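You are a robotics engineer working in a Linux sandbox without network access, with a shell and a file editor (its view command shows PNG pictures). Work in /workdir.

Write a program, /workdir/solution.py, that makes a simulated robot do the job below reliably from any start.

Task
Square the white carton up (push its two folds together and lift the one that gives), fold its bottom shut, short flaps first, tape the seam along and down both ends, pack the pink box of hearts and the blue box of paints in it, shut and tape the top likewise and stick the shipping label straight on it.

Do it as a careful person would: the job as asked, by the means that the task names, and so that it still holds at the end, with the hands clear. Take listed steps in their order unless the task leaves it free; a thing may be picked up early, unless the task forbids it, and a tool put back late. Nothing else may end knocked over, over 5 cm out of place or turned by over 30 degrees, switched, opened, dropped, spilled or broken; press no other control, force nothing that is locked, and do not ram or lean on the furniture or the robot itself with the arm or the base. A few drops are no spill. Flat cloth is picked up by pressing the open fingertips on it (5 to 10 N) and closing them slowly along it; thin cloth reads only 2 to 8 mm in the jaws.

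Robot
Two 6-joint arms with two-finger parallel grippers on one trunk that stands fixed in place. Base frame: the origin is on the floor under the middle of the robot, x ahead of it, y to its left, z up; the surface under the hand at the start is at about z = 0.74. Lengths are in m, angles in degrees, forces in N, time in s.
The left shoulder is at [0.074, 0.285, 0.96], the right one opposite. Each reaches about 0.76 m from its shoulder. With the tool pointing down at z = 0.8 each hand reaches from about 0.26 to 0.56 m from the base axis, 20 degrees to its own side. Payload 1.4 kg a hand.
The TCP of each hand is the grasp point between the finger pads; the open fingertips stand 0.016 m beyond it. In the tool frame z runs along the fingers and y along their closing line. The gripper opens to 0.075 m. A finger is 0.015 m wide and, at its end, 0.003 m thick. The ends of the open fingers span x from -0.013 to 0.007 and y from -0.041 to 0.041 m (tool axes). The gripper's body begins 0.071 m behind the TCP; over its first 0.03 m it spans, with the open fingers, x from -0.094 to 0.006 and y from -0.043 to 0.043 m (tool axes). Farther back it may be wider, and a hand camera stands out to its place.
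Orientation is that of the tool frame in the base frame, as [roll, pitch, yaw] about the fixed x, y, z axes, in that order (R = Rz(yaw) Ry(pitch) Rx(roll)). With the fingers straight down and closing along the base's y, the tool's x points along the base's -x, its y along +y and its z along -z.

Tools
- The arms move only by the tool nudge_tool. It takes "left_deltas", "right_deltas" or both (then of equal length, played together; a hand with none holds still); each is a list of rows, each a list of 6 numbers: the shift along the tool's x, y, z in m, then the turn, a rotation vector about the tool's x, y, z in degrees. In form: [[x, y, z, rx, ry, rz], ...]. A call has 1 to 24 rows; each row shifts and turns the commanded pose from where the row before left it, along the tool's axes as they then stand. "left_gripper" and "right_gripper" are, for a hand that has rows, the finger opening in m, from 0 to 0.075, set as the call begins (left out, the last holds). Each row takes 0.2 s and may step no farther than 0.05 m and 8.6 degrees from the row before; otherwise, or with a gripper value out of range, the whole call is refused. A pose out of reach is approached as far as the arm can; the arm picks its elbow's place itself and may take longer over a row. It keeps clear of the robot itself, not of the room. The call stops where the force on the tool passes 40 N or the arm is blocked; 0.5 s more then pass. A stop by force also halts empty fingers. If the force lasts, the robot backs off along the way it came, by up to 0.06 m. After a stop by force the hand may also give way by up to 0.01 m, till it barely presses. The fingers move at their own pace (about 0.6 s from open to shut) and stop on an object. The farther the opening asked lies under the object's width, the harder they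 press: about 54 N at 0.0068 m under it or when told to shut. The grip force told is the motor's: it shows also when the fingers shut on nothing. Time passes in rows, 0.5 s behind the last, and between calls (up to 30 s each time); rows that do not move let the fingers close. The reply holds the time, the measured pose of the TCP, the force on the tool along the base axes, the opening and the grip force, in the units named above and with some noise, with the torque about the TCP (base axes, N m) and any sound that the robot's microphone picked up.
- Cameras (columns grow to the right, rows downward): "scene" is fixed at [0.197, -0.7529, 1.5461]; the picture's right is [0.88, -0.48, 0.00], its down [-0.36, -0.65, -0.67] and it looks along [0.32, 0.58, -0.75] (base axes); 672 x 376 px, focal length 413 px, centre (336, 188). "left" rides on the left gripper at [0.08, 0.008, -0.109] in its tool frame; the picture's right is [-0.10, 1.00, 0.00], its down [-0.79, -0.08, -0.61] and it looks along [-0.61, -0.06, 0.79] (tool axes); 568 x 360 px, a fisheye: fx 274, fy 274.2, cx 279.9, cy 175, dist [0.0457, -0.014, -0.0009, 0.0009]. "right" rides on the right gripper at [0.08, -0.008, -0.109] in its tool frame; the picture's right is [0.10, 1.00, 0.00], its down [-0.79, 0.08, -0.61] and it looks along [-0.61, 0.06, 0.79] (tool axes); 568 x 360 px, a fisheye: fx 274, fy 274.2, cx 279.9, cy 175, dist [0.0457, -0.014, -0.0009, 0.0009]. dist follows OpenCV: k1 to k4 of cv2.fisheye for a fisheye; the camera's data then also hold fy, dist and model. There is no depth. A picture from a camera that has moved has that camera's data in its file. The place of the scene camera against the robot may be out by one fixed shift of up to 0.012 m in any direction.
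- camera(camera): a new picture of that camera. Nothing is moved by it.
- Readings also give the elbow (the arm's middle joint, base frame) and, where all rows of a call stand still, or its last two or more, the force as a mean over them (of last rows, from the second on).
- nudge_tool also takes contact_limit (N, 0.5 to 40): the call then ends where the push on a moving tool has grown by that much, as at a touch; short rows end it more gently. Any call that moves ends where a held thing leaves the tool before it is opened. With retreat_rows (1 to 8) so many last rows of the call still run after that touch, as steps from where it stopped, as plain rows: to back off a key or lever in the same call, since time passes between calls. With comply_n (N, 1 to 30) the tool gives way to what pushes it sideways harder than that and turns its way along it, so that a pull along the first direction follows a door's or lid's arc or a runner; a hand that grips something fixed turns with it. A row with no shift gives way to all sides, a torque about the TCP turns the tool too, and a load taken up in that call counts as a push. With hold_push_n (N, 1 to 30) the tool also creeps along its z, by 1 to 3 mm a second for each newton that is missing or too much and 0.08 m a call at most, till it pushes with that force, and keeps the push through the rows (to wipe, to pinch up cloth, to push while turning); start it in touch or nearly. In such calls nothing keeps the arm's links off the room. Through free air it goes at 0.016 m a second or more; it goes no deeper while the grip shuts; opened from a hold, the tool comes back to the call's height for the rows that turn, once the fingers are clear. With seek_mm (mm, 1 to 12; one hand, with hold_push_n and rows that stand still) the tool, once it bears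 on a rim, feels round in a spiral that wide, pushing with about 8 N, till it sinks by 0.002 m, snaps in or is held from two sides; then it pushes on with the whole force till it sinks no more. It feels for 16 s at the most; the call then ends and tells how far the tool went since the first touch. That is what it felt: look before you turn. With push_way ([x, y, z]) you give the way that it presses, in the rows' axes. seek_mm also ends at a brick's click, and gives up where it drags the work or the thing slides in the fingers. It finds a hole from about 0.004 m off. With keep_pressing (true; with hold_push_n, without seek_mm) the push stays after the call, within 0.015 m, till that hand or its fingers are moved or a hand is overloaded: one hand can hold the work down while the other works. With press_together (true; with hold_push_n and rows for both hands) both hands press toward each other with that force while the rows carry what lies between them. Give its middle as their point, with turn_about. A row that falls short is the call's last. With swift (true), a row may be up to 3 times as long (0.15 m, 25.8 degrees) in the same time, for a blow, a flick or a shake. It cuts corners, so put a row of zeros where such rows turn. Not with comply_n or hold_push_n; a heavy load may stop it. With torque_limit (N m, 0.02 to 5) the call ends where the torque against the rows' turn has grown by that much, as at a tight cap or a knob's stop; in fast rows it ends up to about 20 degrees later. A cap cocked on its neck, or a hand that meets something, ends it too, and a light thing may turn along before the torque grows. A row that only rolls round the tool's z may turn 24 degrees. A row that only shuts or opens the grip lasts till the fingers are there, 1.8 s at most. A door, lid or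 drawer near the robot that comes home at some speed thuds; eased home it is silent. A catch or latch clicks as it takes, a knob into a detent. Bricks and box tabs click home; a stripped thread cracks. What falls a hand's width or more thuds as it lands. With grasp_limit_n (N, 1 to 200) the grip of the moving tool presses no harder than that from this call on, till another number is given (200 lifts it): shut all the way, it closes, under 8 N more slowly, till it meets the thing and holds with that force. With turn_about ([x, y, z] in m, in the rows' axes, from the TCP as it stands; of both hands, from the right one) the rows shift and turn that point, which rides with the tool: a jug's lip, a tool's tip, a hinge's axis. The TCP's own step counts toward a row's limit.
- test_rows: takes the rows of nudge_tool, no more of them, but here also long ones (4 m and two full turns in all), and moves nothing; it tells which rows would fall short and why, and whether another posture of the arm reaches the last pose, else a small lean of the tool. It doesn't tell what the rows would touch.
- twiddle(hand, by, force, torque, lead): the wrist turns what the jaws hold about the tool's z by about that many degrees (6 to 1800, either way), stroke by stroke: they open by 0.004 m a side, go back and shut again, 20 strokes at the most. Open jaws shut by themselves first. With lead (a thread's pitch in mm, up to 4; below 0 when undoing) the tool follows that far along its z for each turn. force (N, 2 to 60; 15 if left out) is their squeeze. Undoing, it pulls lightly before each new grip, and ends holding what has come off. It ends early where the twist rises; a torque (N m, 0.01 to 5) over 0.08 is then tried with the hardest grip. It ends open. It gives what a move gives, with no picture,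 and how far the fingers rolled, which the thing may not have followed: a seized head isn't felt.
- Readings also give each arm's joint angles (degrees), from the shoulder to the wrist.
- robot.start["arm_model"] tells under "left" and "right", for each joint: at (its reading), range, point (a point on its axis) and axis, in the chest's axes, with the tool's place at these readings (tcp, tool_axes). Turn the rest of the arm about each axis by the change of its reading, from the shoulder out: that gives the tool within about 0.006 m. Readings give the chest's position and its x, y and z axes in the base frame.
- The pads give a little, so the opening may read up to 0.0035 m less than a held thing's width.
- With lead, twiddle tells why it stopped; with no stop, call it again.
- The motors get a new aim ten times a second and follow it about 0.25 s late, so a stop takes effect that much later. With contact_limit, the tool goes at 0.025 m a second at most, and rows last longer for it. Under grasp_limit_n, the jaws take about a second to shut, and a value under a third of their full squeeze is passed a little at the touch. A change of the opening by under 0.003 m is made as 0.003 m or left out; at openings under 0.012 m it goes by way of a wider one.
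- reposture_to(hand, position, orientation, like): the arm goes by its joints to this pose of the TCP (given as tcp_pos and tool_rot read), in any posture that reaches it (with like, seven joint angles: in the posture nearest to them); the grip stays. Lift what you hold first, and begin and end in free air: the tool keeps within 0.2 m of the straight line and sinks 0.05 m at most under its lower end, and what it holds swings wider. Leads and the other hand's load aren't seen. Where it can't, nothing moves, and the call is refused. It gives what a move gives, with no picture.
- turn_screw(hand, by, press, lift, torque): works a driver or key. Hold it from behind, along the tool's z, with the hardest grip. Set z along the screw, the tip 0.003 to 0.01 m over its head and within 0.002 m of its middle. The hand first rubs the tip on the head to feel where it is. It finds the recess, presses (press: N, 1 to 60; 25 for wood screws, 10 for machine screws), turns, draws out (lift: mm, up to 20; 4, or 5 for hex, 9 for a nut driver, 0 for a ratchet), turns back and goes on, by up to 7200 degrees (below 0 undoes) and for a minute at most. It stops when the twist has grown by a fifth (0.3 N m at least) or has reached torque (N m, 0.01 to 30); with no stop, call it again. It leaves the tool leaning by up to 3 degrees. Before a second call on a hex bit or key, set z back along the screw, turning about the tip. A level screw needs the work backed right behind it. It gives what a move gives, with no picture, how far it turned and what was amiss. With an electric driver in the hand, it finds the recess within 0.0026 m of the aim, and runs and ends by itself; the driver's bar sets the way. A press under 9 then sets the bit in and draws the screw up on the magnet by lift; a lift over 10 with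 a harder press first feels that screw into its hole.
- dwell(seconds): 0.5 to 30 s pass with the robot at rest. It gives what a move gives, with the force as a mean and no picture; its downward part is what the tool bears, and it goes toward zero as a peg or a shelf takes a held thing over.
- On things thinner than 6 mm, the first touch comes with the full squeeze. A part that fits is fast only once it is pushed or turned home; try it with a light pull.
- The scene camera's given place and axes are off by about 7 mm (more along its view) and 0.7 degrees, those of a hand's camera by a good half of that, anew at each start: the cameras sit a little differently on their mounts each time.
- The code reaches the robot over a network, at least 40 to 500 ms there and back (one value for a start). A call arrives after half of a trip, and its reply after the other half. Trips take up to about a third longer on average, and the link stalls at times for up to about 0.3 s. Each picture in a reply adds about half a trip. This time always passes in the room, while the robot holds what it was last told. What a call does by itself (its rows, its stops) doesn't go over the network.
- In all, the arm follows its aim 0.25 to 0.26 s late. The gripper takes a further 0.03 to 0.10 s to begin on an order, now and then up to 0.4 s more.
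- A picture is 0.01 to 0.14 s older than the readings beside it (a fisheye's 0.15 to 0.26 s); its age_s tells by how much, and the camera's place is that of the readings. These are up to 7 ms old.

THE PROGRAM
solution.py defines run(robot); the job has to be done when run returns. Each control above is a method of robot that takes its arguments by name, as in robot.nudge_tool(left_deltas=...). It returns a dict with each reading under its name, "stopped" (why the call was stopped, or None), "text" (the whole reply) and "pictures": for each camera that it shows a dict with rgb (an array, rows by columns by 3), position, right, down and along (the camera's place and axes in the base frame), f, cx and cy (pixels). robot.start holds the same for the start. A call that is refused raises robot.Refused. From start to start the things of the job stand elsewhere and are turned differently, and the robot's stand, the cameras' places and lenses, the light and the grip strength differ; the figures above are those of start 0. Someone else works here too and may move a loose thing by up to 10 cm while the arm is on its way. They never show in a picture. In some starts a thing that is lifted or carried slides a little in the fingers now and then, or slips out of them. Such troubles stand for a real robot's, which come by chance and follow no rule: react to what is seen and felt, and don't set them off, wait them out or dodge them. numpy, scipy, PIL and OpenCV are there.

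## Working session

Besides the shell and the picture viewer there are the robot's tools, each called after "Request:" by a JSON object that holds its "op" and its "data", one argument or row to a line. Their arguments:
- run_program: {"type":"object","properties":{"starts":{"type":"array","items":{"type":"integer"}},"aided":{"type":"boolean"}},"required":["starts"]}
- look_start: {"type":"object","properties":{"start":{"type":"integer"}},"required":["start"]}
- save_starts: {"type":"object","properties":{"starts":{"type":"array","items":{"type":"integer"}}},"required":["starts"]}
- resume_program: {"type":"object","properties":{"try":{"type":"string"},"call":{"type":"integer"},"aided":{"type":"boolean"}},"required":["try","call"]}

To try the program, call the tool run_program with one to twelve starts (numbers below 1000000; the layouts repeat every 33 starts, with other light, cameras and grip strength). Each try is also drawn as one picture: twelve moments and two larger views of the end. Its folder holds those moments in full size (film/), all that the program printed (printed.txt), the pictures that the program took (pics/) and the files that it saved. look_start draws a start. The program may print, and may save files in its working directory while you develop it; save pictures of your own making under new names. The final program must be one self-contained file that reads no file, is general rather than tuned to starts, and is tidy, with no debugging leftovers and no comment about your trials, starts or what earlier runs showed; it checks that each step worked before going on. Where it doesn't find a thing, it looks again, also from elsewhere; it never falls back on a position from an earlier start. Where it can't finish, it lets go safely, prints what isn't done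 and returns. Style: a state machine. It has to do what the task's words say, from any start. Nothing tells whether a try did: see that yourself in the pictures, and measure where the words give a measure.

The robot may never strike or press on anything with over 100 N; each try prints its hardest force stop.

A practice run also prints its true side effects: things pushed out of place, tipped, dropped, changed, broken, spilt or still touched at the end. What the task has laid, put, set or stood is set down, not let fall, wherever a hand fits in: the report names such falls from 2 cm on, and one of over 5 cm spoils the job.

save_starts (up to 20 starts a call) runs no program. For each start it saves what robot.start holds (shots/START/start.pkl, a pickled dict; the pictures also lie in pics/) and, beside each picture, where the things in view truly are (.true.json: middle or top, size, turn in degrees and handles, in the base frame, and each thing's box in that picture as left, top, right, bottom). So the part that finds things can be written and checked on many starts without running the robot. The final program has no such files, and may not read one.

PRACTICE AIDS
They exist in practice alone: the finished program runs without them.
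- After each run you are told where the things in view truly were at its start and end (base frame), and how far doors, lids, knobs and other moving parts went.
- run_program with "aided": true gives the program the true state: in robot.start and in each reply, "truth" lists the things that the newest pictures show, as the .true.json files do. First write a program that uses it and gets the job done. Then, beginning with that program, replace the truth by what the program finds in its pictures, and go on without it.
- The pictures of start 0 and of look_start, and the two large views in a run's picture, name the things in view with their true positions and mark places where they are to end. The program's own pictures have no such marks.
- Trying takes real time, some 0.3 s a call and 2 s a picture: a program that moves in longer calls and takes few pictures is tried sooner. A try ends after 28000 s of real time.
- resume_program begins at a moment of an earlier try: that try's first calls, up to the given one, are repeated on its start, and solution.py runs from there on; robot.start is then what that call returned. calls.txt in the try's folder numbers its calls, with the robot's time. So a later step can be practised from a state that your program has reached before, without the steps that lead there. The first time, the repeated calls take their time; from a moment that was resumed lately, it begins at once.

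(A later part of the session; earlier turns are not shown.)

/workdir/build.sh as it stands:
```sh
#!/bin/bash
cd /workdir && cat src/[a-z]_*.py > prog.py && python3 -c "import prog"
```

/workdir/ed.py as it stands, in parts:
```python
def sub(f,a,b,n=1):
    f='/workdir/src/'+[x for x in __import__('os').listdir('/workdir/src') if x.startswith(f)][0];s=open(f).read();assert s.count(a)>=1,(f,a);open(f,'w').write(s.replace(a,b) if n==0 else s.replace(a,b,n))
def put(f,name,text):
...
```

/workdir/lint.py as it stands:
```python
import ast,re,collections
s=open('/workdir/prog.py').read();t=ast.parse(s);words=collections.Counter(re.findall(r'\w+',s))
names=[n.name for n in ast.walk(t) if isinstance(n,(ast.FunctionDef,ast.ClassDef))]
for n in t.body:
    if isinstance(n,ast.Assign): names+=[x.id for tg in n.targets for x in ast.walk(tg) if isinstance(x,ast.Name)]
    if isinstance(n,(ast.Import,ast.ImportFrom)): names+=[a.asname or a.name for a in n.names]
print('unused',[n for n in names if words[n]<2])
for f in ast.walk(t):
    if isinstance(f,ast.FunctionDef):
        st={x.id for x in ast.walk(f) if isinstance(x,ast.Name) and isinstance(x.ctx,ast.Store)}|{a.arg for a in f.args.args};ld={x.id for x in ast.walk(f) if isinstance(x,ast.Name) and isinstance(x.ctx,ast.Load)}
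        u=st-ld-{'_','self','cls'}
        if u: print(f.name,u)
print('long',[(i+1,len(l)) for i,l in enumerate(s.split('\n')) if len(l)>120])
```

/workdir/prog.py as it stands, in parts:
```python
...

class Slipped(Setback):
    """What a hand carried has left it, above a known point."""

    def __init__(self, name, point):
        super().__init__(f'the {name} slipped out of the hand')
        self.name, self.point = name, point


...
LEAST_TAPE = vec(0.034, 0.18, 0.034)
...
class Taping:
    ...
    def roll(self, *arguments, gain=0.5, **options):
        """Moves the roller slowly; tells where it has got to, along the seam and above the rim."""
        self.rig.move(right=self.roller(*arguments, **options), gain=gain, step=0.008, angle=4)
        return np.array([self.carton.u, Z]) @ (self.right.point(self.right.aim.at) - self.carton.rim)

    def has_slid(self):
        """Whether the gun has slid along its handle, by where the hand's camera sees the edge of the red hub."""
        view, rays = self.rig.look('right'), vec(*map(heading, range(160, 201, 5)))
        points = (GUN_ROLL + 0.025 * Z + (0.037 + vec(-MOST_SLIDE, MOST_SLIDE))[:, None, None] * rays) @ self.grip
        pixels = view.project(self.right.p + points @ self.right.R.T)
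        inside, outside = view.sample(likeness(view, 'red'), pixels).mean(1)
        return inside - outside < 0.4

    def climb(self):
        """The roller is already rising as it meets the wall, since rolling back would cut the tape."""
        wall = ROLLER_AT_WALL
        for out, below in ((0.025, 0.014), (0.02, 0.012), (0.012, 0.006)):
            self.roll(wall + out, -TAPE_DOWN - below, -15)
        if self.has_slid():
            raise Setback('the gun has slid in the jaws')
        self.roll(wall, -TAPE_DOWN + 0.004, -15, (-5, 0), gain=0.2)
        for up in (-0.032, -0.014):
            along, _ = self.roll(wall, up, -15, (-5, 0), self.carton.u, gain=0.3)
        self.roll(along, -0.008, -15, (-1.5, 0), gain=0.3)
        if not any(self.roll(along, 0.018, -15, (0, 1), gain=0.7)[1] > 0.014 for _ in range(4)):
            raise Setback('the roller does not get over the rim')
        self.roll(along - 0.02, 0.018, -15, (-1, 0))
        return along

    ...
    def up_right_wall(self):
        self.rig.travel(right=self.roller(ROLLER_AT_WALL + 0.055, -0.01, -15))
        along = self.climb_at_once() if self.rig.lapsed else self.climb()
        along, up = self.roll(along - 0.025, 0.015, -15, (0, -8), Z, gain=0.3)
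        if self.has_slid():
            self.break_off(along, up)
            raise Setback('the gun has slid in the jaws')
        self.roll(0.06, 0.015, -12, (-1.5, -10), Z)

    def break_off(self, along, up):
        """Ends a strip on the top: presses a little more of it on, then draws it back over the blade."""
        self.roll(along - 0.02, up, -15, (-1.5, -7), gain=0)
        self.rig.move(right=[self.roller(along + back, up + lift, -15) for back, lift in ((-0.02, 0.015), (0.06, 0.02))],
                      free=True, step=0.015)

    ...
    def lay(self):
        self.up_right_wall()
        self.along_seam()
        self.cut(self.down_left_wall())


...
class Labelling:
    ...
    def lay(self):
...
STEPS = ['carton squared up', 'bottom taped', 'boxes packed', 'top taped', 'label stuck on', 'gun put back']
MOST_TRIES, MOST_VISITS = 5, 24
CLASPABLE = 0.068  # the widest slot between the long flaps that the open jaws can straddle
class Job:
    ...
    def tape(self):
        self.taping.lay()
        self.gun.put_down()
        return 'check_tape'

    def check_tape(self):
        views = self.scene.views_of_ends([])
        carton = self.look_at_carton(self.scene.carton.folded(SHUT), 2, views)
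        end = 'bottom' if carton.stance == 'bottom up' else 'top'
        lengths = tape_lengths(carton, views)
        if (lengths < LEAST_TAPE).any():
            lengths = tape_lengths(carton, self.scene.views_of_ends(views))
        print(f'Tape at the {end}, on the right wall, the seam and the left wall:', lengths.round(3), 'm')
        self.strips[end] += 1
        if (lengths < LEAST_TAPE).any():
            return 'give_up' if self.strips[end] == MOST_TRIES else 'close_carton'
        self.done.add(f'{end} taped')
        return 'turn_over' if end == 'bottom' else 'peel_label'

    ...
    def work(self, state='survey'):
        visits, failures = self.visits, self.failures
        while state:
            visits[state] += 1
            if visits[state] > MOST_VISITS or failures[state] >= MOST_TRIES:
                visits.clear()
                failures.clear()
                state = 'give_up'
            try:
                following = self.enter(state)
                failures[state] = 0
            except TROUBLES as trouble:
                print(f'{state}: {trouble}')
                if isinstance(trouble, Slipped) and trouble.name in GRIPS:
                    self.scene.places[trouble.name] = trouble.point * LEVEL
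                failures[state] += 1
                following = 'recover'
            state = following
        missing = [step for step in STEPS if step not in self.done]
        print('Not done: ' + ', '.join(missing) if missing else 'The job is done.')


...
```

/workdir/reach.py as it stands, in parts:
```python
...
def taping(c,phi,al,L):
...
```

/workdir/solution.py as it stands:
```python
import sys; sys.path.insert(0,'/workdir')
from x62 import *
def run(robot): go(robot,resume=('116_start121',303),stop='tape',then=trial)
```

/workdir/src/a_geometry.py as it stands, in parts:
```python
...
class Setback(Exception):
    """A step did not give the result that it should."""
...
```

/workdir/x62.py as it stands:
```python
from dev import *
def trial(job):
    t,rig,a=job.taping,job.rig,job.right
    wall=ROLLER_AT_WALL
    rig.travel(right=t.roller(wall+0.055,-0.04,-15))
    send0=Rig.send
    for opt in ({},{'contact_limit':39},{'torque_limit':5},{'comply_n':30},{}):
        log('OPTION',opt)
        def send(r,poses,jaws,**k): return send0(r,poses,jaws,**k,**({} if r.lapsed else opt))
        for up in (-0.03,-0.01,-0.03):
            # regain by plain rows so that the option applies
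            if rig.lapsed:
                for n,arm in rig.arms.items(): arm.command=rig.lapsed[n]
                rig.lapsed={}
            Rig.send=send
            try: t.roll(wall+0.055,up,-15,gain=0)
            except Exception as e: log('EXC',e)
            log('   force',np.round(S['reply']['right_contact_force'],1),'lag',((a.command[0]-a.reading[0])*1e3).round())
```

```bash
cd /workdir; cat src/h_carrying.py
```

```text
# ---------------------------------------------------------------- carrying the boxes and the gun

HOVER, CARRY, RAKED = 0.04, 0.045, 0.08
BOX_HOLDS = [*product(range(-20, 51, 10), [0]), *product((42, 48, 54), [0.045])]  # tilts and offsets
GUN_GRASPS = [(tilt, backward) for backward in (False, True) for tilt in range(0, 33 if backward else 49, 8)]
PARKING = vec(0.36, -0.54, 65)  # about where the gun lies handy for taping
# By the side from which a fallen gun's handle is taken: the pitch and roll at which a hand can set it down.
RIGHTING = {0: [(0, 0)], 90: [(0, -25)], 270: [(0, 25)], 180: [(-21, -100), (-6, 100)]}


@dataclass
class Grip:
    """How a thing is taken, and the load that it is in its own frame, whose origin lies at a height."""
    opening: float
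    widths: np.ndarray
    squeeze: float
    height: float
    load: Load


def box_grip(name, size):
    middle = size[2] / 2 * Z
    spheres = beads(middle - 0.042 * X, middle + 0.042 * X, 0.024, 5)
    return Grip(OPEN, size[1:], 15, TABLE, Load(name, 0.7, middle, spheres))


GRIPS = {name: box_grip(name, size) for name, (size, _) in BOXES.items()}
GRIPS['gun'] = Grip(0.06, vec(0.022, 0.035), 200, GUN_HEIGHT, Load('gun', 4.5, vec(0.075, 0.02, 0), np.vstack([
    beads((-0.09, 0, 0), (0.03, 0, 0), 0.017, 5), beads((0.15, -0.015, 0), GUN_ROLLER, 0.028, 2),
    [(*GUN_ROLL + 0.03 * heading(angle), 0.03) for angle in range(0, 360, 45)]])))


def raised(aim, distance):
    """The aim moved as nearly upward as it can be without the jaws brushing what lies between them."""
    return aim.by(distance * unit(Z - aim.R[2, 1] * aim.R[:, 1]))


class Carrier:
    """Picks things up and sets them down with one hand."""

    def __init__(self, scene, hand):
        self.scene, self.rig, self.arm = scene, scene.rig, scene.rig.arms[hand]
        self.homes = {}

    def go(self, way, **options):
        self.rig.move(**{self.arm.name: way}, **options)

    def grasp_cost(self, name, grasp):
        return self.scene.aim_cost(self.arm, [grasp], GRIPS[name].opening, (name, 'sheet', 'table'))

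    def pick(self, name, planner):
        """Takes a thing by the grasp that a planner gives first, once it is seen to lie under the hand."""
        def hover():
            plan = planner()
            self.hover(name, plan[0])
            return plan

        plan, place = self.scene.approach(name, hover, 0.008, [self.arm])
        found = self.scene.places[name]
        grasp = plan[0].by((found - place) * LEVEL)
        self.homes.setdefault(name, found)
        self.arm.way_back = name, grasp, found
        self.seize(name, grasp, at_height(found, GRIPS[name].height), turn(Z, place[2]))
        return plan

    def hover(self, name, grasp):
        self.rig.travel(**{self.arm.name: raised(grasp, HOVER)}, jaws={self.arm.name: GRIPS[name].opening})

    def seize(self, name, grasp, origin, axes):
        """Lifts a thing whose own frame lies at an origin, with these axes."""
        arm, grip = self.arm, GRIPS[name]
        self.go(raised(grasp, 0.025))
        self.go(grasp, times=2)
        self.rig.grip(grip.squeeze, **{arm.name: 0})
        self.scene.forget(name)
        if np.abs(arm.gap - grip.widths).min() > 0.007:
            raise Setback(f'the {name} is not in the jaws')
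        origin, axes = (origin - arm.p) @ arm.R, grasp.R.T @ axes
        arm.load = replace(grip.load, centre=origin + axes @ grip.load.centre,
                           spheres=placed(grip.load.spheres, origin, axes))
        self.go(grasp.by(CARRY * Z), free=True)

    def let_go(self, release, opening):
        self.go(release.by(0.012 * Z), times=2)
        self.go(release.by(-0.002 * Z), gain=0)
        self.arm.load = None
        self.go(release, gain=0)
        self.rig.grip(**{self.arm.name: opening})

    def put(self, name, release, spot):
        self.rig.travel(**{self.arm.name: release.by(CARRY * Z)})
        self.let_go(release, GRIPS[name].opening)
        self.go(raised(release, 0.06), free=True)
        self.scene.note(name, spot)
        if name == 'gun' and self.scene.fallen_gun is not None:
            self.scene.forget(name)
        else:
            self.scene.find(name, [self.arm])

    def rake(self, name, hull, middles):
        """Lays the shut fingers over the far upper edge of a thing that cannot be taken, and draws it nearer.

        The thing is given by points on its hull; the fingers pass over one of the middles.
        """
        arm, plans = self.arm, []
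        for middle, swing, tilt, roll in product(middles, (-12, 0, 12), (42, 50, 58, 66), (90, -90)):
            bearing = azimuth(middle - shoulder(arm.side)) + swing
            way, crossed = heading(bearing), hull[np.abs((hull - middle) @ heading(bearing + 90)) < 0.012]
            edge = crossed[np.argmax(crossed @ (cos(tilt) * way + sin(tilt) * Z))]
            aim = Aim(edge, tool(bearing, tilt, roll), TIP - 0.02 * Z)
            cost = self.scene.aim_cost(arm, [aim, aim.by(-RAKED * way)], 0, (name, 'sheet'))
            plans.append((cost + (tilt + abs(swing)) / 20, aim, way))
        aim, way = cheapest(plans, f'the {name} is out of reach')
        self.rig.travel(**{arm.name: aim.by(0.04 * Z)}, jaws={arm.name: 0})
        self.go(aim.by(0.016 * Z), times=2)
        self.go(aim.pushing(-2.5 * Z), gain=0)
        self.go(aim.by(-RAKED * way).pushing(-(2.5 + GRIPS[name].load.weight / 2) * (Z + way)), gain=0, step=0.01)
        self.go(arm.here().by(0.06 * Z), free=True)
        self.scene.places[name] = self.scene.places[name] - RAKED / 2 * way

    def put_down(self):
        """Sets what the hand holds down where it was taken, or where it can lie better."""
        if self.arm.load and self.arm.load.name in GRIPS:
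            self.put(*self.arm.way_back)


def box_grasp(name, place, flip, tilt, offset, lean=0, skew=0, base=TABLE):
    """The jaws across a box, tilted along it and leant across it, off its middle toward the hand's camera.

    Jaws that come askew turn the box as they shut.
    """
    top = at_height(place, base + BOXES[name][0][2] - 0.004) - offset * heading(place[2] + flip)
    return Aim(top, turn(Z, place[2] + flip + skew) @ turn(X, lean) @ tool(0, tilt), ZERO)


class Boxes(Carrier):
    """Takes the boxes out of the way, and later into the carton."""
    lower_height = BOXES[PACKING_ORDER[0]][0][2]

    def best_grasp(self, name, place, flip, tilt, offset, skews=(0,)):
        grasps = [(abs(lean) / 10 + abs(skew) / 8, box_grasp(name, place, flip, tilt, offset, lean, skew))
                  for lean, skew in product((0, -8, 8, -18, 18), skews)]
        return min(((cost + self.grasp_cost(name, grasp), grasp) for cost, grasp in grasps), key=lambda pair: pair[0])

    def keep_out(self):
        return Block(vec(self.scene.sheet_goal()[0], -0.05, TABLE), vec(0.3, 0.63, 1))

    def is_in_the_way(self, name):
        return self.keep_out().distance(posed(outline(BOXES[name][0]), self.scene.places[name])).min() < -0.012

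    def lies_handy(self, name):
        return min(cost for cost, _, _ in self.upright_grasps(name)) < 4

    def intrusion(self, name, place, keep_out):
        """How far a box at this place reaches into a block, beyond the table, or too near other things."""
        points = posed(outline(BOXES[name][0]), place)
        return max(-keep_out.distance(points).min(), self.scene.front + 0.015 - points[:, 0].min(),
                   points[:, 1].max() - self.scene.left_end + 0.005, 0.025 - self.scene.room(points, [name]).min())

    def tilted_grasps(self, name):
        """Costs and grasps, each with its tilt and offset. A far box is taken by its end."""
        return [(*self.best_grasp(name, self.scene.places[name], flip, tilt, offset, (0, -14, 14) if offset else (0,)),
                 tilt, offset) for flip, (tilt, offset) in product((0, 180), BOX_HOLDS)]

    def plan_shift(self, name):
        """Grasps that take a box from its place to a handy one out of the way."""
        keep_out = self.keep_out()

        def spot_cost(spot):
            reach = norm((spot - shoulder(1))[:2])
            return (60 * max(self.intrusion(name, spot, keep_out), 0) + 12 * max(reach - 0.42, 0.2 - reach, 0)
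                    + spot[0] + spot[1] + abs(spot[2] + 60) / 300)

        spots = [vec(*spot) for spot in product(np.arange(self.scene.front + 0.04, 0.6, 0.02),
                                                np.arange(0.18, 0.44, 0.016), range(-90, 1, 18))]
        plans, spots = [], sorted(spots, key=spot_cost)[:30:3]
        for cost, grasp, tilt, offset in self.tilted_grasps(name):
            for spot, spot_flip in product(spots, (0, 180)) if np.isfinite(cost) else ():
                release_cost, release = self.best_grasp(name, spot, spot_flip, tilt, offset)
                total = cost + release_cost + abs(tilt) / 40 + 30 * offset + 2 * spot_cost(spot)
                plans.append((total, grasp, release, spot))
        return cheapest(plans, f'the {name} is out of reach')

    def shift(self, name):
        place, size = self.scene.places[name], BOXES[name][0]
        self.rig.travel(right=rest('right'))
        if norm((place - shoulder(1))[:2]) < 0.55 or min(each[0] for each in self.tilted_grasps(name)) < 4.5:
            return self.put(name, *self.pick(name, partial(self.plan_shift, name))[1:])
        self.rake(name, posed(outline(size), place) * LEVEL + (TABLE + size[2]) * Z,
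                  posed(np.outer((-0.035, 0, 0.035), X), place))
        self.scene.find(name, [self.arm])

    def upright_grasps(self, name):
        """Costs and grasps, each with its tilt and offset. The lower box's lets the camera pass outside the flap."""
        tilts, offset = ((-7, -2, 4), 0.022) if name == PACKING_ORDER[0] else ((0, 6, -7), 0.01)
        for flip, tilt in product((0, 180), tilts):
            cost, grasp = self.best_grasp(name, self.scene.places[name], flip, tilt, offset)
            yield cost + abs(tilt - tilts[0]) / 10, grasp, (tilt, offset)

    def plan_packing(self, name):
        """A grasp, and a release in the carton."""
        grasp, (tilt, offset) = cheapest(self.upright_grasps(name), f'the {name} cannot be taken upright')
        tilt, under = (min(tilt, -5), 0) if name == PACKING_ORDER[0] else (tilt, self.lower_height)
        return grasp, box_grasp(name, self.scene.carton.state[:3], 0, tilt, offset, base=TABLE + 2 * CARD + under)

    def pack(self, name):
        self.rig.travel(right=rest('right'))
        release = self.pick(name, partial(self.plan_packing, name))[1]
        width = self.arm.gap
        if name == PACKING_ORDER[0]:
            self.lower_height = max(BOXES[name][0][1:], key=lambda side: abs(side - width))
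        heights = np.linspace(self.scene.carton.rim[2] + LONG_FLAP + 0.055, release.p[2] + 0.025, 5)
        way = [self.arm.eased(replace(release, p=at_height(release.p, z))) for z in heights]
        self.rig.travel(left=way[0])
        self.go(way[0])
        self.go(way[1:], step=0.015)
        self.let_go(self.arm.eased(release), width + 0.016)
        self.go(way[::-1], step=0.02, free=True)


def gun_grasp(place, tilt, backward=False):
    return Aim(at_height(place, GUN_HEIGHT), tool(place[2] + 180 * backward, tilt), ZERO)


def carried(aim, p, R):
    """An aim in a thing's own frame, when the thing has this pose."""
    return replace(aim, p=p + R @ aim.p, R=R @ aim.R)


def clash_with_gun(held):
    """The cost of a hand's nearness to the roll, the nose and the side plate, for a grasp in the gun's frame."""
    parts = np.vstack([GRIPS['gun'].load.spheres[5:], beads((0.026, -0.03, -0.024), (0.026, 0.03, -0.024), 0.016, 5)])
    return 200 * max(0.006 - sphere_gap(placed(hand_spheres(0.05), held.p, held.R), parts), 0)


class Gun(Carrier):
    """Turns the gun so that it can be taken for taping, which is with the hand's camera over the roll."""

    def plan_move(self, spots, spot_costs):
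        place, plans = self.scene.places['gun'], []
        for tilt, backward in GUN_GRASPS:
            grasp = gun_grasp(place, tilt, backward)
            cost = self.grasp_cost('gun', grasp) + abs(tilt - 8) / 40
            for spot, spot_cost in zip(spots, spot_costs) if np.isfinite(cost) else ():
                release = gun_grasp(spot, tilt, backward)
                plans.append((cost + self.grasp_cost('gun', release) + spot_cost, grasp, release, spot))
        return cheapest(plans, 'the gun is out of reach')

    def move_to(self, spots, spot_cost):
        self.put('gun', *self.pick('gun', partial(self.plan_move, spots, list(map(spot_cost, spots))))[1:])

    def parking_cost(self, spot):
        roll, nose = posed(np.array([GUN_ROLL, GUN_ROLLER]), spot)
        astray = max(self.scene.front + 0.07 - roll[0], -0.52 - roll[1], roll[1] + 0.43, nose[1] + 0.35,
                     0.05 - self.scene.room(at_height(nose, TABLE), ['gun']), 0)
        margin = self.arm.margin(*(gun_grasp(spot, slant, True).by(up * Z) for slant in (-10, 14) for up in (0, 0.06)))
        return 100 * astray + max(16 - margin, 0) / 4 + abs(spot[2] - PARKING[2]) / 100

    def parking_spots(self):
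        spots = product(np.arange(0.28, 0.46, 0.02), np.arange(-0.6, -0.47, 0.02), range(40, 90, 6))
        return sorted(vec(*spots), key=self.parking_cost)[:24]

    def turn_round(self):
        self.rig.travel(left=aside('left'))
        self.move_to(self.parking_spots(), self.parking_cost)

    def lies_flat(self):
        return self.scene.fallen_gun is None

    def lies_handy(self):
        return self.parking_cost(self.scene.places['gun']) < 3

    def plan_taking(self, slant):
        grasp = gun_grasp(self.scene.places['gun'], slant, True)
        return cheapest([(self.grasp_cost('gun', grasp), grasp)], 'the gun does not lie handy')

    def take(self, slant):
        self.pick('gun', partial(self.plan_taking, slant))
        if abs(self.arm.gap - GRIPS['gun'].widths[0]) > 0.005:
            raise Setback('the gun sits askew in the jaws')

    def is_home(self):
        off = self.scene.places['gun'] - self.homes.get('gun', self.scene.places['gun'])
        return norm(off[:2]) < 0.02 and abs(wrap(off[2])) < 10

    def homing_cost(self, spot):
        return min(sum(self.grasp_cost('gun', gun_grasp(place, *how)) for place in (spot, self.homes['gun']))
                   for how in GUN_GRASPS)

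    def put_back(self):
        """Where no one grasp suits both the gun's place and its home, takes it to a spot between."""
        try:
            self.move_to([self.homes['gun']], lambda spot: 0)
        except OutOfReach:
            self.move_to(self.parking_spots(), self.homing_cost)


class Retrieval:
    """Brings a gun that has fallen a step nearer to lying flat at its parking place, with the hand that can."""

    def __init__(self, scene):
        self.scene, self.rig = scene, scene.rig
        self.guns = {name: Gun(scene, name) for name in SIDES}
        self.state = np.insert(scene.places['gun'], [2, 3, 3], 0) if scene.fallen_gun is None else scene.fallen_gun
        self.p, self.R = gun_pose(self.state)

    def grasps(self, gun, side):
        """Grasps on the handle from one of its sides, each with how it lies in the gun's frame in shut jaws."""
        for along, flip, tilt in product((-0.012, -0.032, -0.052), (0, 180), range(-60, 61, 12)):
            held = Aim(along * X, turn(X, side) @ tool(flip, tilt), ZERO)
            leant = [(abs(lean) / 10, carried(held, self.p, self.R @ turn(X, lean))) for lean in (0, -10, 10, -20, 20)]
            leant = [(cost + abs(grasp.R[2, 1]) + gun.grasp_cost('gun', grasp), grasp) for cost, grasp in leant
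                     if abs(grasp.R[2, 1]) < 0.75 and grasp.R[2, 2] < -0.4 and clash_with_gun(held) < 1]
            cost, grasp = min(leant, key=lambda pair: pair[0], default=(np.inf, None))
            if np.isfinite(cost):
                yield cost + abs(tilt) / 40 + clash_with_gun(held) - 15 * along, held, grasp

    def landings(self, arm, pitch, roll):
        """Poses on the free part of the table in which the gun just touches it, so tilted."""
        states = vec(*product(np.arange(0.24, 0.6, 0.04), np.arange(-0.6, 0.3, 0.04), [0],
                              range(5, 360, 20), [pitch], [roll]))
        p, R = gun_pose(states)
        hull, reach = p[:, None] + GUN_HULL @ np.swapaxes(R, 1, 2), norm((p - shoulder(arm.side))[:, :2])
        middle = p + R @ GRIPS['gun'].load.centre
        free = (hull[..., 0].min(1) > self.scene.front - 0.05) & (middle[:, 0] > self.scene.front + 0.07) & \
               (hull[..., 1].min(1) > -0.72) & (self.scene.room(hull, ['gun']).min(1) > 0.03) & (reach < 0.62)
        costs = (20 * np.maximum(0.26 - reach, 0) + 6 * norm(p[:, :2] - PARKING[:2]) + 2 * (abs(roll) > 45)
                 + np.abs(wrap(states[:, 3] - PARKING[2])) / 120
                 + 8 * np.maximum(self.scene.front + 0.02 - hull[..., 0].min(1), 0))
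        return zip(costs[free], states[free][:, [0, 1, 3]], p[free], R[free])

    def handing_cost(self, spot):
        """How badly the right hand can take the gun from a spot where it lies flat."""
        return min(self.guns['right'].grasp_cost('gun', gun_grasp(spot, tilt, backward))
                   for tilt, backward in GUN_GRASPS[::2])

    def plan(self):
        options, plans = [], [(np.inf,)]
        for gun, (side, tilts) in product(self.guns.values(), RIGHTING.items()):
            grasps = list(self.grasps(gun, side))
            for spot_cost, *landing in (each for tilt in tilts if grasps for each in self.landings(gun.arm, *tilt)):
                options += [(spot_cost + cost, gun, held, grasp, *landing) for cost, held, grasp in grasps]
        for least, gun, held, grasp, spot, p, R in sorted(options, key=lambda option: option[0]):
            if least > plans[-1][0]:
                break
            release = carried(held, p, R)
            cost = least + self.scene.aim_cost(gun.arm, [release], 0.04, ['gun'])
            if cost < plans[-1][0] and gun.arm is self.rig.left and R[2, 2] > 0.5:
                cost += self.handing_cost(spot)
            if cost < plans[-1][0]:
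                plans.append((cost, gun, held, grasp, release, spot))
        return cheapest(plans, 'the fallen gun is out of reach')

    def rake(self):
        roll = self.p + self.R @ GUN_ROLL
        gun, other = sorted(self.guns.values(), key=lambda each: norm(roll - shoulder(each.arm.side)))
        self.rig.travel(**{other.arm.name: aside(other.arm.name)})
        gun.rake('gun', self.p + GUN_HULL @ self.R.T, [roll])
        self.scene.forget('gun')

    def carry_out(self):
        """Plans anew from what the hand sees above the gun, if it lies otherwise than thought."""
        scene = self.scene
        try:
            gun, held, grasp, *landing = self.plan()
        except OutOfReach:
            return self.rake()
        other = self.rig.other(gun.arm)
        self.rig.travel(**{other.name: aside(other.name)})
        gun.hover('gun', grasp)
        if not scene.note_fallen_gun(scene.pictures(self.p), self.state, SEEN_AGAIN):
            self.scene.forget('gun')
            raise Setback('the gun is not seen under the hand')
        seen = Retrieval(scene)
        if norm(seen.p - self.p) < 0.012 and norm(turn_between(seen.R, self.R)) < 12:
            grasp = grasp.by(carried(held, seen.p, seen.R).p - grasp.p)
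            scene.fallen_gun, gun.arm.way_back = seen.state, ('gun', *landing)
            gun.seize('gun', grasp, seen.p, grasp.R @ held.R.T)
            gun.put_down()
```

```bash
cd /workdir; ls -la keep; grep -n "def up_right_wall" -A22 keep/v110.py; cat rs; cat dev.py; cat ed.py
```

```text
total 160
drwxr-xr-x  2 agent agent   4096 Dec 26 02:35 .
drwxr-xr-x 11 agent agent   4096 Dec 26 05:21 ..
-rw-r--r--  1 agent agent 153038 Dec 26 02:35 v110.py
2561:    def up_right_wall(self):
2562-        """The roller is already rising as it meets the wall, since rolling back would cut the tape."""
2563-        u, wall = self.carton.u, ROLLER_AT_WALL
2564-        self.rig.travel(right=self.roller(wall + 0.055, -0.04, -15))
2565-        for out, below in ((0.025, 0.014), (0.02, 0.012), (0.012, 0.006)):
2566-            self.roll(wall + out, -TAPE_DOWN - below, -15)
2567-        self.roll(wall, -TAPE_DOWN + 0.004, -15, (-5, 0), gain=0.2)
2568-        for up in (-0.032, -0.014):
2569-            along, _ = self.roll(wall, up, -15, (-5, 0), u, gain=0.3)
2570-        self.roll(along, -0.008, -15, (-1.5, 0), gain=0.3)
2571-        if not any(self.roll(along, 0.018, -15, (0, 1), gain=0.7)[1] > 0.014 for _ in range(4)):
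2572-            raise Setback('the roller does not get over the rim')
2573-        self.roll(along - 0.02, 0.018, -15, (-1, 0))
2574-        self.roll(along - 0.025, 0.015, -15, (0, -8), gain=0.3)
2575-        self.roll(0.06, 0.015, -12, (-1.5, -10), Z)
2576-
2577-    def along_seam(self):
2578-        here = self.left.here()
2579-        self.rig.move(left=[here.by(0.02 * Z), here.by(0.04 * Z - 0.15 * self.carton.u)], free=True)
2580-        self.rig.travel(left=aside('left'), jaws={'left': 0})
2581-        for along, pitch in ((0.03, -5), (-0.005, 5), (-0.035, 20), (-0.06, 40), (-0.078, 60), (-0.086, self.pitch)):
2582-            self.roll(along, 0.015, pitch, (-1.5, -10 if pitch < 50 else -7), Z)
2583-
#!/bin/bash
# ./rs run call [extra go() arguments]
cat > solution.py <<F
import sys; sys.path.insert(0,'/workdir')
from ${M:-dev} import *
def run(robot): go(robot,${1:+resume=('$1',$2),}$3)
F
"dev harness: logs, pickles the job at each state, resumes"
import prog,pickle,sys,os,traceback
from prog import *
np.set_printoptions(precision=3,suppress=True,linewidth=200)
S=dict(n=0,truth={},job=None,fresh={},t=0)
def log(*a):
    with open('log.txt','a') as f: print(*a,file=f)
def brief(T):
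    o=[]
    for n,t in T.items():
        if 'now' in t and n.startswith('white'):
            w=n.split()
            if len(w)>4 and abs(t['now'])<1.5: continue
            if len(w)==4 and w[2]!='back': continue
            o.append(w[2][0].upper()+(w[3][0] if len(w)>4 else 'W')+'=%.0f'%t['now'])
    s=' '.join(sorted(o,key=lambda a:(a[1],a[0])))
    if 'white carton' in T: t=T['white carton'];s+=" |%d %d %d"%tuple(round(x*1e3) for x in t['centre'])+f" y{t['yaw']:.0f} t{t['tilt']}"
    if 'label' in S.get('state','') and 'shipping label' in T: t=T['shipping label'];s=s[s.find('|'):]+" L%d %d %d"%tuple(round(x*1e3) for x in t['centre'])+f" y{t['yaw']:.0f} t{t['tilt']} z{t['foot_top_z']}"
    return s
def push(a):
    "force at the aim point, from the joints' deflection"
    rd=inverse(a.side,*a.reading)[0];tau=STIFFNESS*(inverse(a.side,*a.command)[0]-rd-a.friction*a.sense)-a.work_torque(a.q,None)
    Jp=jacobian(a.side,a.q,a.point(a.aim.at))[:3];w=1/np.array([0.4,1.0,1.2,0.15,0.1,0.1])
    return np.linalg.lstsq(Jp.T*w[:,None],tau*w,rcond=None)[0]
def where():
    fr=[f for f in traceback.extract_stack() if f.filename.endswith(('prog.py','solution.py')) and f.name not in('call','send','move','travel','grip','look','work','enter','run','after_stop','<lambda>','<listcomp>')]
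    return '/'.join(f.name for f in fr[-2:])+':%d'%fr[-1].lineno if fr else ''
class Robot:
    def __init__(s,r): s.r=r;s.start=r.start;s.Refused=r.Refused;s.see(r.start)
    def see(s,reply):
        if 'truth' in reply:
            S['fresh']={t['name']:t for t in reply['truth']};S['truth'].update(S['fresh'])
    def __getattr__(s,name):
        def f(**k):
            try: reply=getattr(s.r,name)(**k)
            except s.r.Refused as e: log('REFUSED',e);raise
            S['n']+=1;s.see(reply);S['t']=reply.get('time_s',S['t']);S['hands']=[h for h in SIDES if h+'_deltas' in k]
            if name=='camera': log(f"#{S['n']} pic {k['camera']} {where()}")
            return reply
        return f
_call=Rig.call;_send=Rig.send
def call(rig,control,**k):
    reply=_call(rig,control,**k);S['reply']=reply
    S.setdefault('odd',[]).extend(l[:150] for l in reply['text'].split('\n') if not l.startswith(('left_','right_','time_s','chest','left joints','right joints','stops so')))
    return reply
def dropping(rig,poses,jaws,**k):
    "practice: lets the gun go in the n-th free carrying move"
    a=rig.right
    if S.get('drop') is not None and 'right' in poses and a.load and a.load.name=='gun' and any(f.name in('travel','cut') for f in traceback.extract_stack()) and len(poses['right'])>9:
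        S['drop']-=len(poses['right'])-3
        if S['drop']<0:
            n=len(poses['right'])-3+S['drop']+1;S['drop']=None
            _send(rig,{h:w[:n] for h,w in poses.items()},jaws,**k);_send(rig,{'right':[a.command]*2},{'right':0.04});_send(rig,{'right':[a.command]*3},{'right':0});log('   DROPPED at',a.p)
            return 'stopped in row 1 (right hand): the held thing left the tool'
    return _send(rig,poses,jaws,**k)
def send(rig,poses,jaws,**k):
    r=dropping(rig,poses,jaws,**k);o=[]
    for h in poses:
        a=rig.arms[h];A=a.aim;c=poses[h][-1];d=norm(c[0]-a.reading[0])
        lag=f" L{d*1e3:.0f}/{np.abs(inverse(a.side,*c)[0]-inverse(a.side,*a.reading)[0]).max():.0f}" if d>0.04 else ''
        if norm(a.point(A.at)-A.p)>0.02 and not A.force.any(): lag+=f" q{inverse(a.side,*a.reading)[0].round().astype(int).tolist()} c{inverse(a.side,*c)[0].round().astype(int).tolist()} T{np.round(S['reply'][h+'_contact_force']).astype(int).tolist()}"
        o.append(f"{h[0]} e{((a.point(A.at)-A.p)*1000).round().astype(int).tolist()} {norm(turn_between(A.R,a.R)):.0f}d F{push(a).round().astype(int).tolist()} R{norm(np.array(S['reply'][h+'_contact_force'])):.0f} g{a.gap*1e3:.0f}{lag}".replace(', ',' '))
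    for h in poses:
        a=rig.arms[h];k={'gun':'red tape gun','pink box':'pink box of hearts','blue box':'blue box of paints'}.get(a.load and a.load.name)
        if k in S['fresh']:
            t=S['fresh'][k];f=lambda p:((np.array(p)-a.p)@a.R*1e3).round().astype(int).tolist()
            o.append(('H%s'%f(t['centre'])+('%s'%f(t['handles'][0]) if t.get('handles') else '')).replace(', ',' '))
    odd=S.pop('odd',[])
    A=list(rig.arms.values());cm=[arm_spheres(a.side,inverse(a.side,*(poses[a.name][-1] if a.name in poses else a.command))[0],hand_spheres(a.gap)) for a in A];ms=[arm_spheres(a.side,inverse(a.side,*a.reading)[0],hand_spheres(a.gap)) for a in A]
    G=[sphere_gap(a,b)*1e3 for a,b in((ms[0],ms[1]),(ms[0],cm[1]),(cm[0],ms[1]),(cm[0],cm[1]))]
    if min(G)<35: o.append('G%.0f/%.0f/%.0f/%.0f'%tuple(G))
    log(f"#{S['n']} {S['t']:.0f}s {where()}",' '.join(o),brief(S['fresh']),*(['>>',odd] if odd else []))
    for k,cams in S.get('snap',{}).items():
        if k in where() and 'look' not in where() and not any(f.name=='travel' for f in traceback.extract_stack()):
            for cam in cams: rig.look(cam)
    return r
Rig.call=call;Rig.send=send
_look=Rig.look
def look(rig,camera):
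    v=_look(rig,camera);v.n=S['n'];v.truth=dict(S['fresh'])
    c=copy(v);c.rgb=cv2.imencode('.png',v.rgb)[1];c.free=cv2.imencode('.png',v.free)[1]
    with open('views.pkl','ab') as f: pickle.dump(c,f)
    return v
Rig.look=look
def views(run):
    out=[]
    with open(f'/workdir/runs/{run}/views.pkl','rb') as f:
        while True:
            try: v=pickle.load(f)
            except EOFError: return out
            v.rgb=cv2.imdecode(v.rgb,-1);v.free=cv2.imdecode(v.free,-1);out.append(v)
def save(job,state):
    r=job.rig.robot;job.rig.robot=None
    pickle.dump((job,state,S['truth']),open(f"job_{S['n']}.pkl",'wb'));job.rig.robot=r
def load(run,n=None):
    import glob
    if n is None: n=max(int(f.split('_')[-1][:-4]) for f in glob.glob(f'/workdir/runs/{run}/job_*.pkl'))
    return pickle.load(open(f'/workdir/runs/{run}/job_{n}.pkl','rb'))
class Halt(BaseException): pass
def halt(): raise Halt
def go(robot,resume=None,stop=None,state=None,then=None,cls=None,most=9,snap={},drop=None):
    S['snap']=snap;S['drop']=drop and int(np.random.default_rng(int(abs(robot.start['right_tcp_pos'][1]*1e4+robot.start['left_tcp_pos'][0]*1e4))).integers(*drop))
    cls=cls or Job;r=Robot(robot)
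    if resume:
        job,st,T=load(*resume);job.__class__=cls;job.rig.robot=r;S['n']=resume[1];S['truth']={**T,**S['truth']};state=state or st
    else: job=cls(r)
    pass
    S['job']=job;_enter=cls.enter
    def enter(self,st):
        S['state']=st;save(self,st);msg=f"== #{S['n']} {S['t']:.0f}s {st}";log(msg)
        if st==stop: raise Halt
        try: return _enter(self,st)
        except TROUBLES as e: log('!! SETBACK',type(e).__name__,e,[(f.name,f.lineno) for f in traceback.extract_tb(e.__traceback__)[2:]]);S['bad']=S.get('bad',0)+1;(S['bad']>most) and (save(self,None),halt());raise
    cls.enter=enter
    try: job.work(state or 'survey');save(job,None)
    except Halt: pass
    except Exception: log(traceback.format_exc());print(traceback.format_exc()[-120:]);save(job,None);return
    if then: then(job);save(job,None)
_fit=prog.fit
def fit(shape,guess,spread,views,colour,*a,**k):
    f=_fit(shape,guess,spread,views,colour,*a,**k)
    if S['job']: log(f"   fit {colour} {''.join(v.camera[0] for v in views)[:6]} s{f.support:.2f}",(f.state*np.r_[1e3,1e3,np.ones(len(f.state)-2)]).round(0).astype(int).tolist(),'+-',(f.doubt*np.r_[1e3,1e3,np.ones(len(f.state)-2)]).round(1).tolist()[:4])
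    return f
prog.fit=fit

_planned=Taping.planned.__func__
def planned(cls,scene):
    t=_planned(cls,scene);log(f"   leeway {t.leeway():.2f} slant {t.slant:.0f} pitch {t.pitch:.0f} hold",(t.hold.p-scene.carton.rim).round(3),t.hold.R[:,2].round(2));return t
Taping.planned=classmethod(planned)
def upgrade(job):
    job.rig.__dict__.setdefault('gains',{});job.rig.__dict__.setdefault('lapsed',{});job.visits=Counter();job.failures=Counter()
    if isinstance(job.scene.__dict__.setdefault('fallen_gun',None),tuple): job.scene.fallen_gun=None;job.scene.forget('gun')
    for a in job.rig.arms.values(): a.__dict__.setdefault('squeeze',0)
    for c in (job.boxes,job.gun): c.arm.__dict__.setdefault('way_back',getattr(c,'taken',None))
_load=load
def load(*a):
    r=_load(*a);upgrade(r[0]);return r
def sub(f,a,b,n=1):
    f='/workdir/src/'+[x for x in __import__('os').listdir('/workdir/src') if x.startswith(f)][0];s=open(f).read();assert s.count(a)>=1,(f,a);open(f,'w').write(s.replace(a,b) if n==0 else s.replace(a,b,n))
def put(f,name,text):
    "replaces the function or method of that name"
    import re
    f='/workdir/src/'+[x for x in __import__('os').listdir('/workdir/src') if x.startswith(f)][0];L=open(f).read().split('\n')
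    i=[k for k,l in enumerate(L) if re.match(r'\s*(def|class) '+name+r'[(:]',l)];assert len(i)==1,(name,i);i=i[0];ind=len(L[i])-len(L[i].lstrip());j=i+1
    while j<len(L) and (not L[j].strip() or len(L[j])-len(L[j].lstrip())>ind): j+=1
    while not L[j-1].strip(): j-=1
    new=text.strip('\n').split('\n') if text else []
    if not new:
        while j<len(L) and not L[j].strip(): j+=1
    open(f,'w').write('\n'.join(L[:i]+new+L[j:]))
```

```bash
cd /workdir; cat > /tmp/e.py <<'E'
import sys; sys.path.insert(0,'/workdir')
from ed import *
put('j','has_slid','')
sub('j',"""        if self.has_slid():
            raise Setback('the gun has slid in the jaws')
        self.roll(wall, -TAPE""","""        self.roll(wall, -TAPE""")
sub('j',"""        if self.has_slid():
            raise Setback('the gun has slid in the jaws')
        way = [""","""        way = [""")
sub('j',"""        along, up = self.roll(along - 0.025, 0.015, -15, (0, -8), Z, gain=0.3)
        if self.has_slid():
            self.break_off(along, up)
            raise Setback('the gun has slid in the jaws')
""","""        along, up = self.roll(along - 0.025, 0.015, -15, (0, -8), gain=0.3)
        if up > 0.015 + MOST_SLIDE:
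            self.break_off(along, up)
            raise Mishap('the gun has slid in the jaws')
""")
sub('b','class Slipped(Setback):','class Slipped(Mishap):')
E
python3 /tmp/e.py; grep -n "class Setback" -B3 -A14 src/a_geometry.py; cat src/g_scene.py
```

```text
16-from scipy.spatial.transform import Rotation
17-
18-
19:class Setback(Exception):
20-    """A step did not give the result that it should."""
21-
22-
23-class OutOfReach(Setback):
24-    """No plan for a step was found."""
25-
26-
27-TROUBLES = Setback, ValueError, IndexError, cv2.error  # the last three come of pictures that show too little
28-
29-
30-# ---------------------------------------------------------------- geometry
31-
32-X, Y, Z = np.eye(3)
33-ZERO = np.zeros(3)


# ---------------------------------------------------------------- what is where

# Poses (x, y, z, bearing, tilt, roll) of the left and right hand from which the table is first looked over.
SURVEY = [((0.36, 0.23, 0.90, -80, 5, -90), (0.31, -0.19, 0.90, -60, 30, -65)),
          ((0.44, -0.05, 0.95, -5, 35, 45), (0.36, -0.46, 0.90, -35, 10, -45)),
          ((0.42, 0.24, 0.91, 35, 40, 90), (0.45, -0.10, 1.00, 70, 35, 35)),
          ((0.50, 0.25, 0.98, -20, 20, 40), (0.47, -0.43, 0.93, 35, 30, 100)),
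          ((0.34, 0.37, 0.88, -55, 5, -65), (0.48, -0.20, 0.94, -10, 15, 45)),
          ((0.49, 0.19, 0.94, -50, 40, -60), (0.47, -0.44, 0.94, -65, 30, 25)),
          ((0.28, 0.11, 0.92, -60, 30, -70), (0.48, -0.16, 0.90, 20, 35, 95)),
          ((0.44, 0.20, 0.99, 35, 30, -30), (0.45, -0.51, 0.92, -60, 20, 20)),
          ((0.47, 0.23, 0.91, 35, 5, -35), (0.44, -0.59, 0.95, -30, 25, 55))]


def pose_aim(pose):
    return Aim(vec(*pose[:3]), tool(*pose[3:]))


def rest(name):
    """Where a hand waits, out of the way of the other."""
    return pose_aim((0.36, 0.34 * SIDES[name], 0.95, 0, 15, 0))


def aside(name):
    """Where a hand waits while the other reaches over to its side."""
    return pose_aim((0.34, 0.45 * SIDES[name], 0.98, 25 * SIDES[name], 40, 0))


class Scene:
    """Where the things were last seen, and the ways to look for them."""

    def __init__(self, rig):
        self.rig = rig
        self.places = {}
        self.carton = self.carton_to_be = self.fallen_gun = None
        self.packed = []
        self.front = self.left_end = None
        self.surveyed = False

    def note(self, name, place):
        self.places[name] = place
        self.rig.obstacles[name] = block_at(place, *ROOM[name])

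    def note_carton(self, carton):
        self.carton = carton
        self.rig.obstacles['carton'] = bounding(carton.shape(carton.state), carton.state[2])

    def flatten(self):
        """Takes the carton for a flat sheet again."""
        self.carton = None
        self.forget('carton')
        self.find('sheet', self.rig.arms.values())

    def forget(self, name):
        self.rig.obstacles.pop(name, None)

    def take_stock(self):
        """Looks for what a setback may have left elsewhere: the carton, and things that have left a hand unseen."""
        gun_lost = 'gun' not in self.rig.obstacles or self.fallen_gun is not None
        if gun_lost:
            self.rig.obstacles['unknown'] = Block(vec(0.6, 0, TABLE), vec(0.9, 2, 0.32))
        if self.carton is None:
            self.find('sheet', self.rig.arms.values())
        else:
            self.find_carton()
        if gun_lost:
            self.find_fallen_gun()
        for name in set(BOXES) - set(self.rig.obstacles) - set(self.packed):
            if not self.in_carton(name, self.rig.left):
                self.find(name, [self.rig.left])

    def find_carton(self):
        """The carton may have been pushed some way, and its flaps may stand otherwise."""
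        arms, views = list(self.rig.arms.values()), [self.rig.look('scene')]
        for arm in arms:
            views = self.look_again(arm, self.carton.rim - 0.04 * Z, views)
        spread = vec(0.02, 0.02, 8, 10, *[0.1 if self.carton.stance == 'lying' else 10] * 4)
        cartons = [search_carton(carton, spread, views) for carton in (self.carton, self.carton_to_be) if carton]
        self.measure([each for carton in cartons for each in carton.variants()], spread, arms, views)
        self.measure([self.carton] + self.carton.variants(), spread, arms)

    def find_fallen_gun(self):
        """Looks by turns down on the table, ever farther from the gun's last place, and at the likeliest place."""
        rig, views, last = self.rig, [self.rig.look('scene')], at_height(self.places['gun'], TABLE)
        places = sorted(vec(*product((0.32, 0.54), (-0.54, -0.28, 0.12, 0.3), [TABLE])),
                        key=lambda place: norm(place - last))
        for k, place in enumerate([last, *places[1:]]):
            views = self.look_again(rig.left if place[1] > -0.1 else rig.right, place, [], -Z) + views
            middle = fallen_gun_shape(GUN_FACES, self.guess_fallen_gun(views)).mean((0, 1))
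            views = self.look_again(rig.left if middle[1] > (-0.3 if k % 2 else 0) else rig.right, middle, views)
            if self.note_fallen_gun(views, self.guess_fallen_gun(views)):
                return self.forget('unknown')
        raise Setback('the gun was not found')

    def guess_fallen_gun(self, views):
        """Roughly how the gun lies, on the table or on the carton."""
        for name in {*BOXES, 'leaflet'} & set(self.rig.obstacles):
            views = [view.behind(block_faces(self.rig.obstacles[name], 0.006 * (name in BOXES))) for view in views]
        beside = [view.behind(self.carton.shape(self.carton.state)) for view in views]
        return max(search_fallen_gun(beside, [(0.46, -0.42, 0), (0.46, 0.14, 0)], 0.3, GUN_RESTS),
                   search_fallen_gun(views, [self.carton.rim - TABLE * Z], 0.14, GUN_RESTS[:2]),
                   key=lambda each: each[0])[1]

    def note_fallen_gun(self, views, guess, least=WELL_SEEN):
        """Whether the gun's outline fits near a guess. Unless it lies flat on the table, its state is kept."""
        faces = self.carton.shape(self.carton.state)
        found = refit_fallen_gun([view.behind(faces, gun_pose(guess)[0]) for view in views], guess)
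        if found.support < least or found.doubt[:2].max() > 0.003:
            return False
        p, R = gun_pose(found.state)
        self.note('gun', found.state[[0, 1, 3]])
        self.fallen_gun = None if R[2, 2] > cos(12) and found.state[2] < 0.012 else found.state
        if self.fallen_gun is not None:
            self.rig.obstacles['gun'] = bounding(p + GUN_HULL @ R.T, found.state[3])
        return True

    def room(self, points, ignore=()):
        """How far points are from the robot's body and from the things on the table."""
        blocks = [block for name, block in self.rig.obstacles.items() if name not in ('table', *ignore)]
        return np.min([block.distance(points) for block in blocks + ROBOT_BODY], 0)

    def depth_of_work(self, size, y, best):
        """How far ahead a footprint lies clear of the feeder, as near to the best depth as may be."""
        def cost(x):
            room = self.room(posed(outline(size), vec(x, y, -90)), ('sheet', 'carton', 'gun', *BOXES)).min()
            return abs(x - best) + 5 * max(0.012 - room, 0)

        return min(np.arange(0.34, 0.48, 0.005), key=cost)

    def sheet_goal(self):
        return vec(self.depth_of_work(vec(0.46, SHEET[1]), -0.02, max(0.43, self.front + 0.11)), -0.075, -90)

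    def aim_cost(self, arm, aims, gap, ignore):
        """How badly aims suit an arm, by its joints' range and by the things that it comes near."""
        margin = arm.margin(*aims, aims[0].by(0.06 * Z))
        if margin < 3:
            return np.inf
        room = self.rig.room(arm.spheres(np.array([arm.angles(aim) for aim in aims]), gap), ignore).min()
        return max(12 - margin, 0) / 10 + 200 * max(0.008 - room, 0)

    def survey(self):
        rig, views = self.rig, []
        rig.obstacles['unknown'] = Block(vec(0.6, 0, TABLE), vec(0.9, 2, 0.18))
        for k, poses in enumerate(SURVEY):
            rig.travel(*map(pose_aim, poses))
            views += [rig.look(camera) for camera in [*SIDES] + ['scene'] * (k % 4 == 0)]
        rig.balance(views)
        marks = calibrate(rig, views)
        self.front, self.left_end = find_table(views)
        for name in FINDERS:
            self.find(name, rig.arms.values(), views=views)
        self.forget('unknown')
        rig.obstacles['leaflet'] = find_leaflet(marks, [rig.obstacles[name] for name in FINDERS])
        self.surveyed = True

    def pictures(self, point):
        return [self.rig.look(camera) for camera in ['scene'] + [name for name, arm in self.rig.arms.items()
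                                                                 if arm.faces(point)]]

    def look_again(self, arm, point, views, way=None):
        self.rig.travel(**{arm.name: self.rig.vantage(arm, point, views, way)}, jaws={arm.name: OPEN})
        return views + [self.rig.look(arm.name)]

    def past_carton(self, views, place):
        """The views without what the carton hides of the table round a place."""
        if self.carton is None or place is None:
            return views
        return [view.behind(self.carton.shape(self.carton.state), at_height(place, TABLE)) for view in views]

    def find(self, name, free=(), views=None, doubt=0.0015):
        """Finds a loose thing, first near where it was. Free hands go to look from elsewhere if need be."""
        last, free = self.places.get(name), list(free)
        views = views or self.pictures(at_height(last, TABLE))

        def allowed(points, reach):
            inside = anywhere(points) if last is None else near(last, reach)(points)
            return inside & ~near(self.places['gun'], 0.14)(points) if name in BOXES else inside

        for attempt in range(5):
            found = FINDERS[name](self.past_carton(views, last), partial(allowed, reach=0.13 + 0.1 * attempt), last)
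            if found.support > WELL_SEEN and found.doubt[:2].max() < doubt:
                self.note(name, found.state)
                return found.state
            if not free:
                break
            centre = found.state if last is None or attempt % 2 else last
            views = self.look_again(free[attempt % len(free)], at_height(centre, TABLE), views)
        if name in GRIPS:
            self.forget(name)
        raise Setback(f'the {name} was not found')

    def approach(self, name, hover, tolerance, free):
        """Brings the hands near a thing by a function that plans for its noted place, till it is seen to lie there.

        Gives the plan, and the place that it was made for.
        """
        confirmed = False
        for _ in range(4):
            plan, place = hover(), self.places[name]
            if confirmed:
                return plan, place
            aims = [arm.aim for arm in free]
            shift = self.find(name, free, doubt=max(0.4 * tolerance, 0.0015)) - place
            confirmed = norm(shift[:2]) < tolerance and abs(wrap(shift[2], 180)) < 500 * tolerance
            if confirmed and all(arm.aim is aim for arm, aim in zip(free, aims)):
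                return plan, place
        raise Setback(f'the {name} does not keep still')

    def measure(self, cartons, spread, free, views=None):
        """Fits the carton to new pictures, starting from the ways it may be, then from guesses round those."""
        middle, spread = cartons[0].rim - 0.04 * Z, vec(*spread)
        views, guesses = views or self.pictures(middle), cartons

        def fitted(carton, shift=0.0):
            found = fit(carton.shape, carton.state + shift, spread, views, 'card')
            return found.support, found.doubt[:2].max(), replace(carton, state=found.state)

        for attempt in range(4):
            fits = sorted(map(fitted, guesses), key=lambda each: -each[0])
            for k, noise in enumerate(self.rig.random.normal(size=(6 + 8 * attempt, len(spread)))):
                if max(each[0] for each in fits) < PLAINLY_SEEN:
                    fits.append(fitted(fits[k % min(3, len(guesses))][2] if len(cartons) > 1 else cartons[0],
                                       (1.5 + attempt) * noise * spread))
            support, doubt, carton = max(fits, key=lambda each: each[0])
            if support > WELL_SEEN and doubt < 0.0012:
                self.note_carton(carton)
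                self.carton_to_be = None
                return carton
            views, guesses = self.look_again(free[attempt % len(free)], middle, views), [carton] + cartons
        raise Setback('the carton is not as expected')

    def in_carton(self, name, arm):
        """Whether a box's colour shows inside the open carton; it is then noted as packed."""
        carton, views = self.carton, []
        if carton is None or carton.stance != 'upright':
            return False
        points = np.array([carton.at(along, across, -0.05) for along in np.arange(-0.095, 0.1, 0.003)
                           for across in np.arange(-0.066, 0.07, 0.003)])
        for attempt in range(3):
            view = self.look_again(arm, carton.rim, views, -Z)[-1] if attempt or not arm.faces(carton.rim) \
                else self.rig.look(arm.name)
            rays = points - view.position
            seen = view.shows(points) & (meets(carton.shape(carton.state), view.position, unit(rays)) > norm(rays))
            coloured = view.sample(likeness(view, BOXES[name][1]), view.project(points[seen])) > 0.5
            if coloured.sum() > 40:
                self.packed.append(name)
                return True
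            views.append(view)
        return False

    def views_of_ends(self, views):
        """More pictures that show the carton's top and both its end walls."""
        views = views + [self.rig.look('scene')]
        for arm in self.rig.arms.values():
            outward = -arm.side * self.carton.u
            points = self.carton.strip(HALF_LENGTH * outward, HALF_LENGTH * outward - 0.07 * Z)
            for _ in range(3):
                views = self.look_again(arm, points.mean((0, 1)), views, unit(-outward - 0.7 * Z))
                if views[-1].shows(points).mean() > 0.97:
                    break
        return views
```

```bash
cd /workdir; cat > /tmp/e.py <<'E'
import sys; sys.path.insert(0,'/workdir')
from ed import *
sub('a','''class OutOfReach(Setback):''','''class Mishap(Setback):
    """A thing has slid in a hand or out of it, which is no fault of the step."""


class OutOfReach(Setback):''')
sub('z',"""        self.taping.lay()
""","""        self.taping.lay()
        self.strips[self.scene.carton.stance] += 1
""")
sub('z',"""        self.strips[end] += 1
        if (lengths < LEAST_TAPE).any():
            return 'give_up' if self.strips[end] == MOST_TRIES else 'close_carton'""","""        if (lengths < LEAST_TAPE).any():
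            return 'give_up' if self.strips[carton.stance] >= MOST_TRIES else 'close_carton'""")
sub('z',"failures[state] += 1","failures[state] += not isinstance(trouble, Mishap)")
sub('z',"MOST_TRIES, MOST_VISITS = 5, 24","MOST_TRIES, MOST_VISITS = 5, 30")
E
python3 /tmp/e.py; ./build.sh; python3 lint.py; ./rs 116_start104 248 "most=3,stop='turn_over'"; cat solution.py
```

```text
unused []
long [(2653, 121)]
import sys; sys.path.insert(0,'/workdir')
from dev import *
def run(robot): go(robot,resume=('116_start104',248),most=3,stop='turn_over')
```

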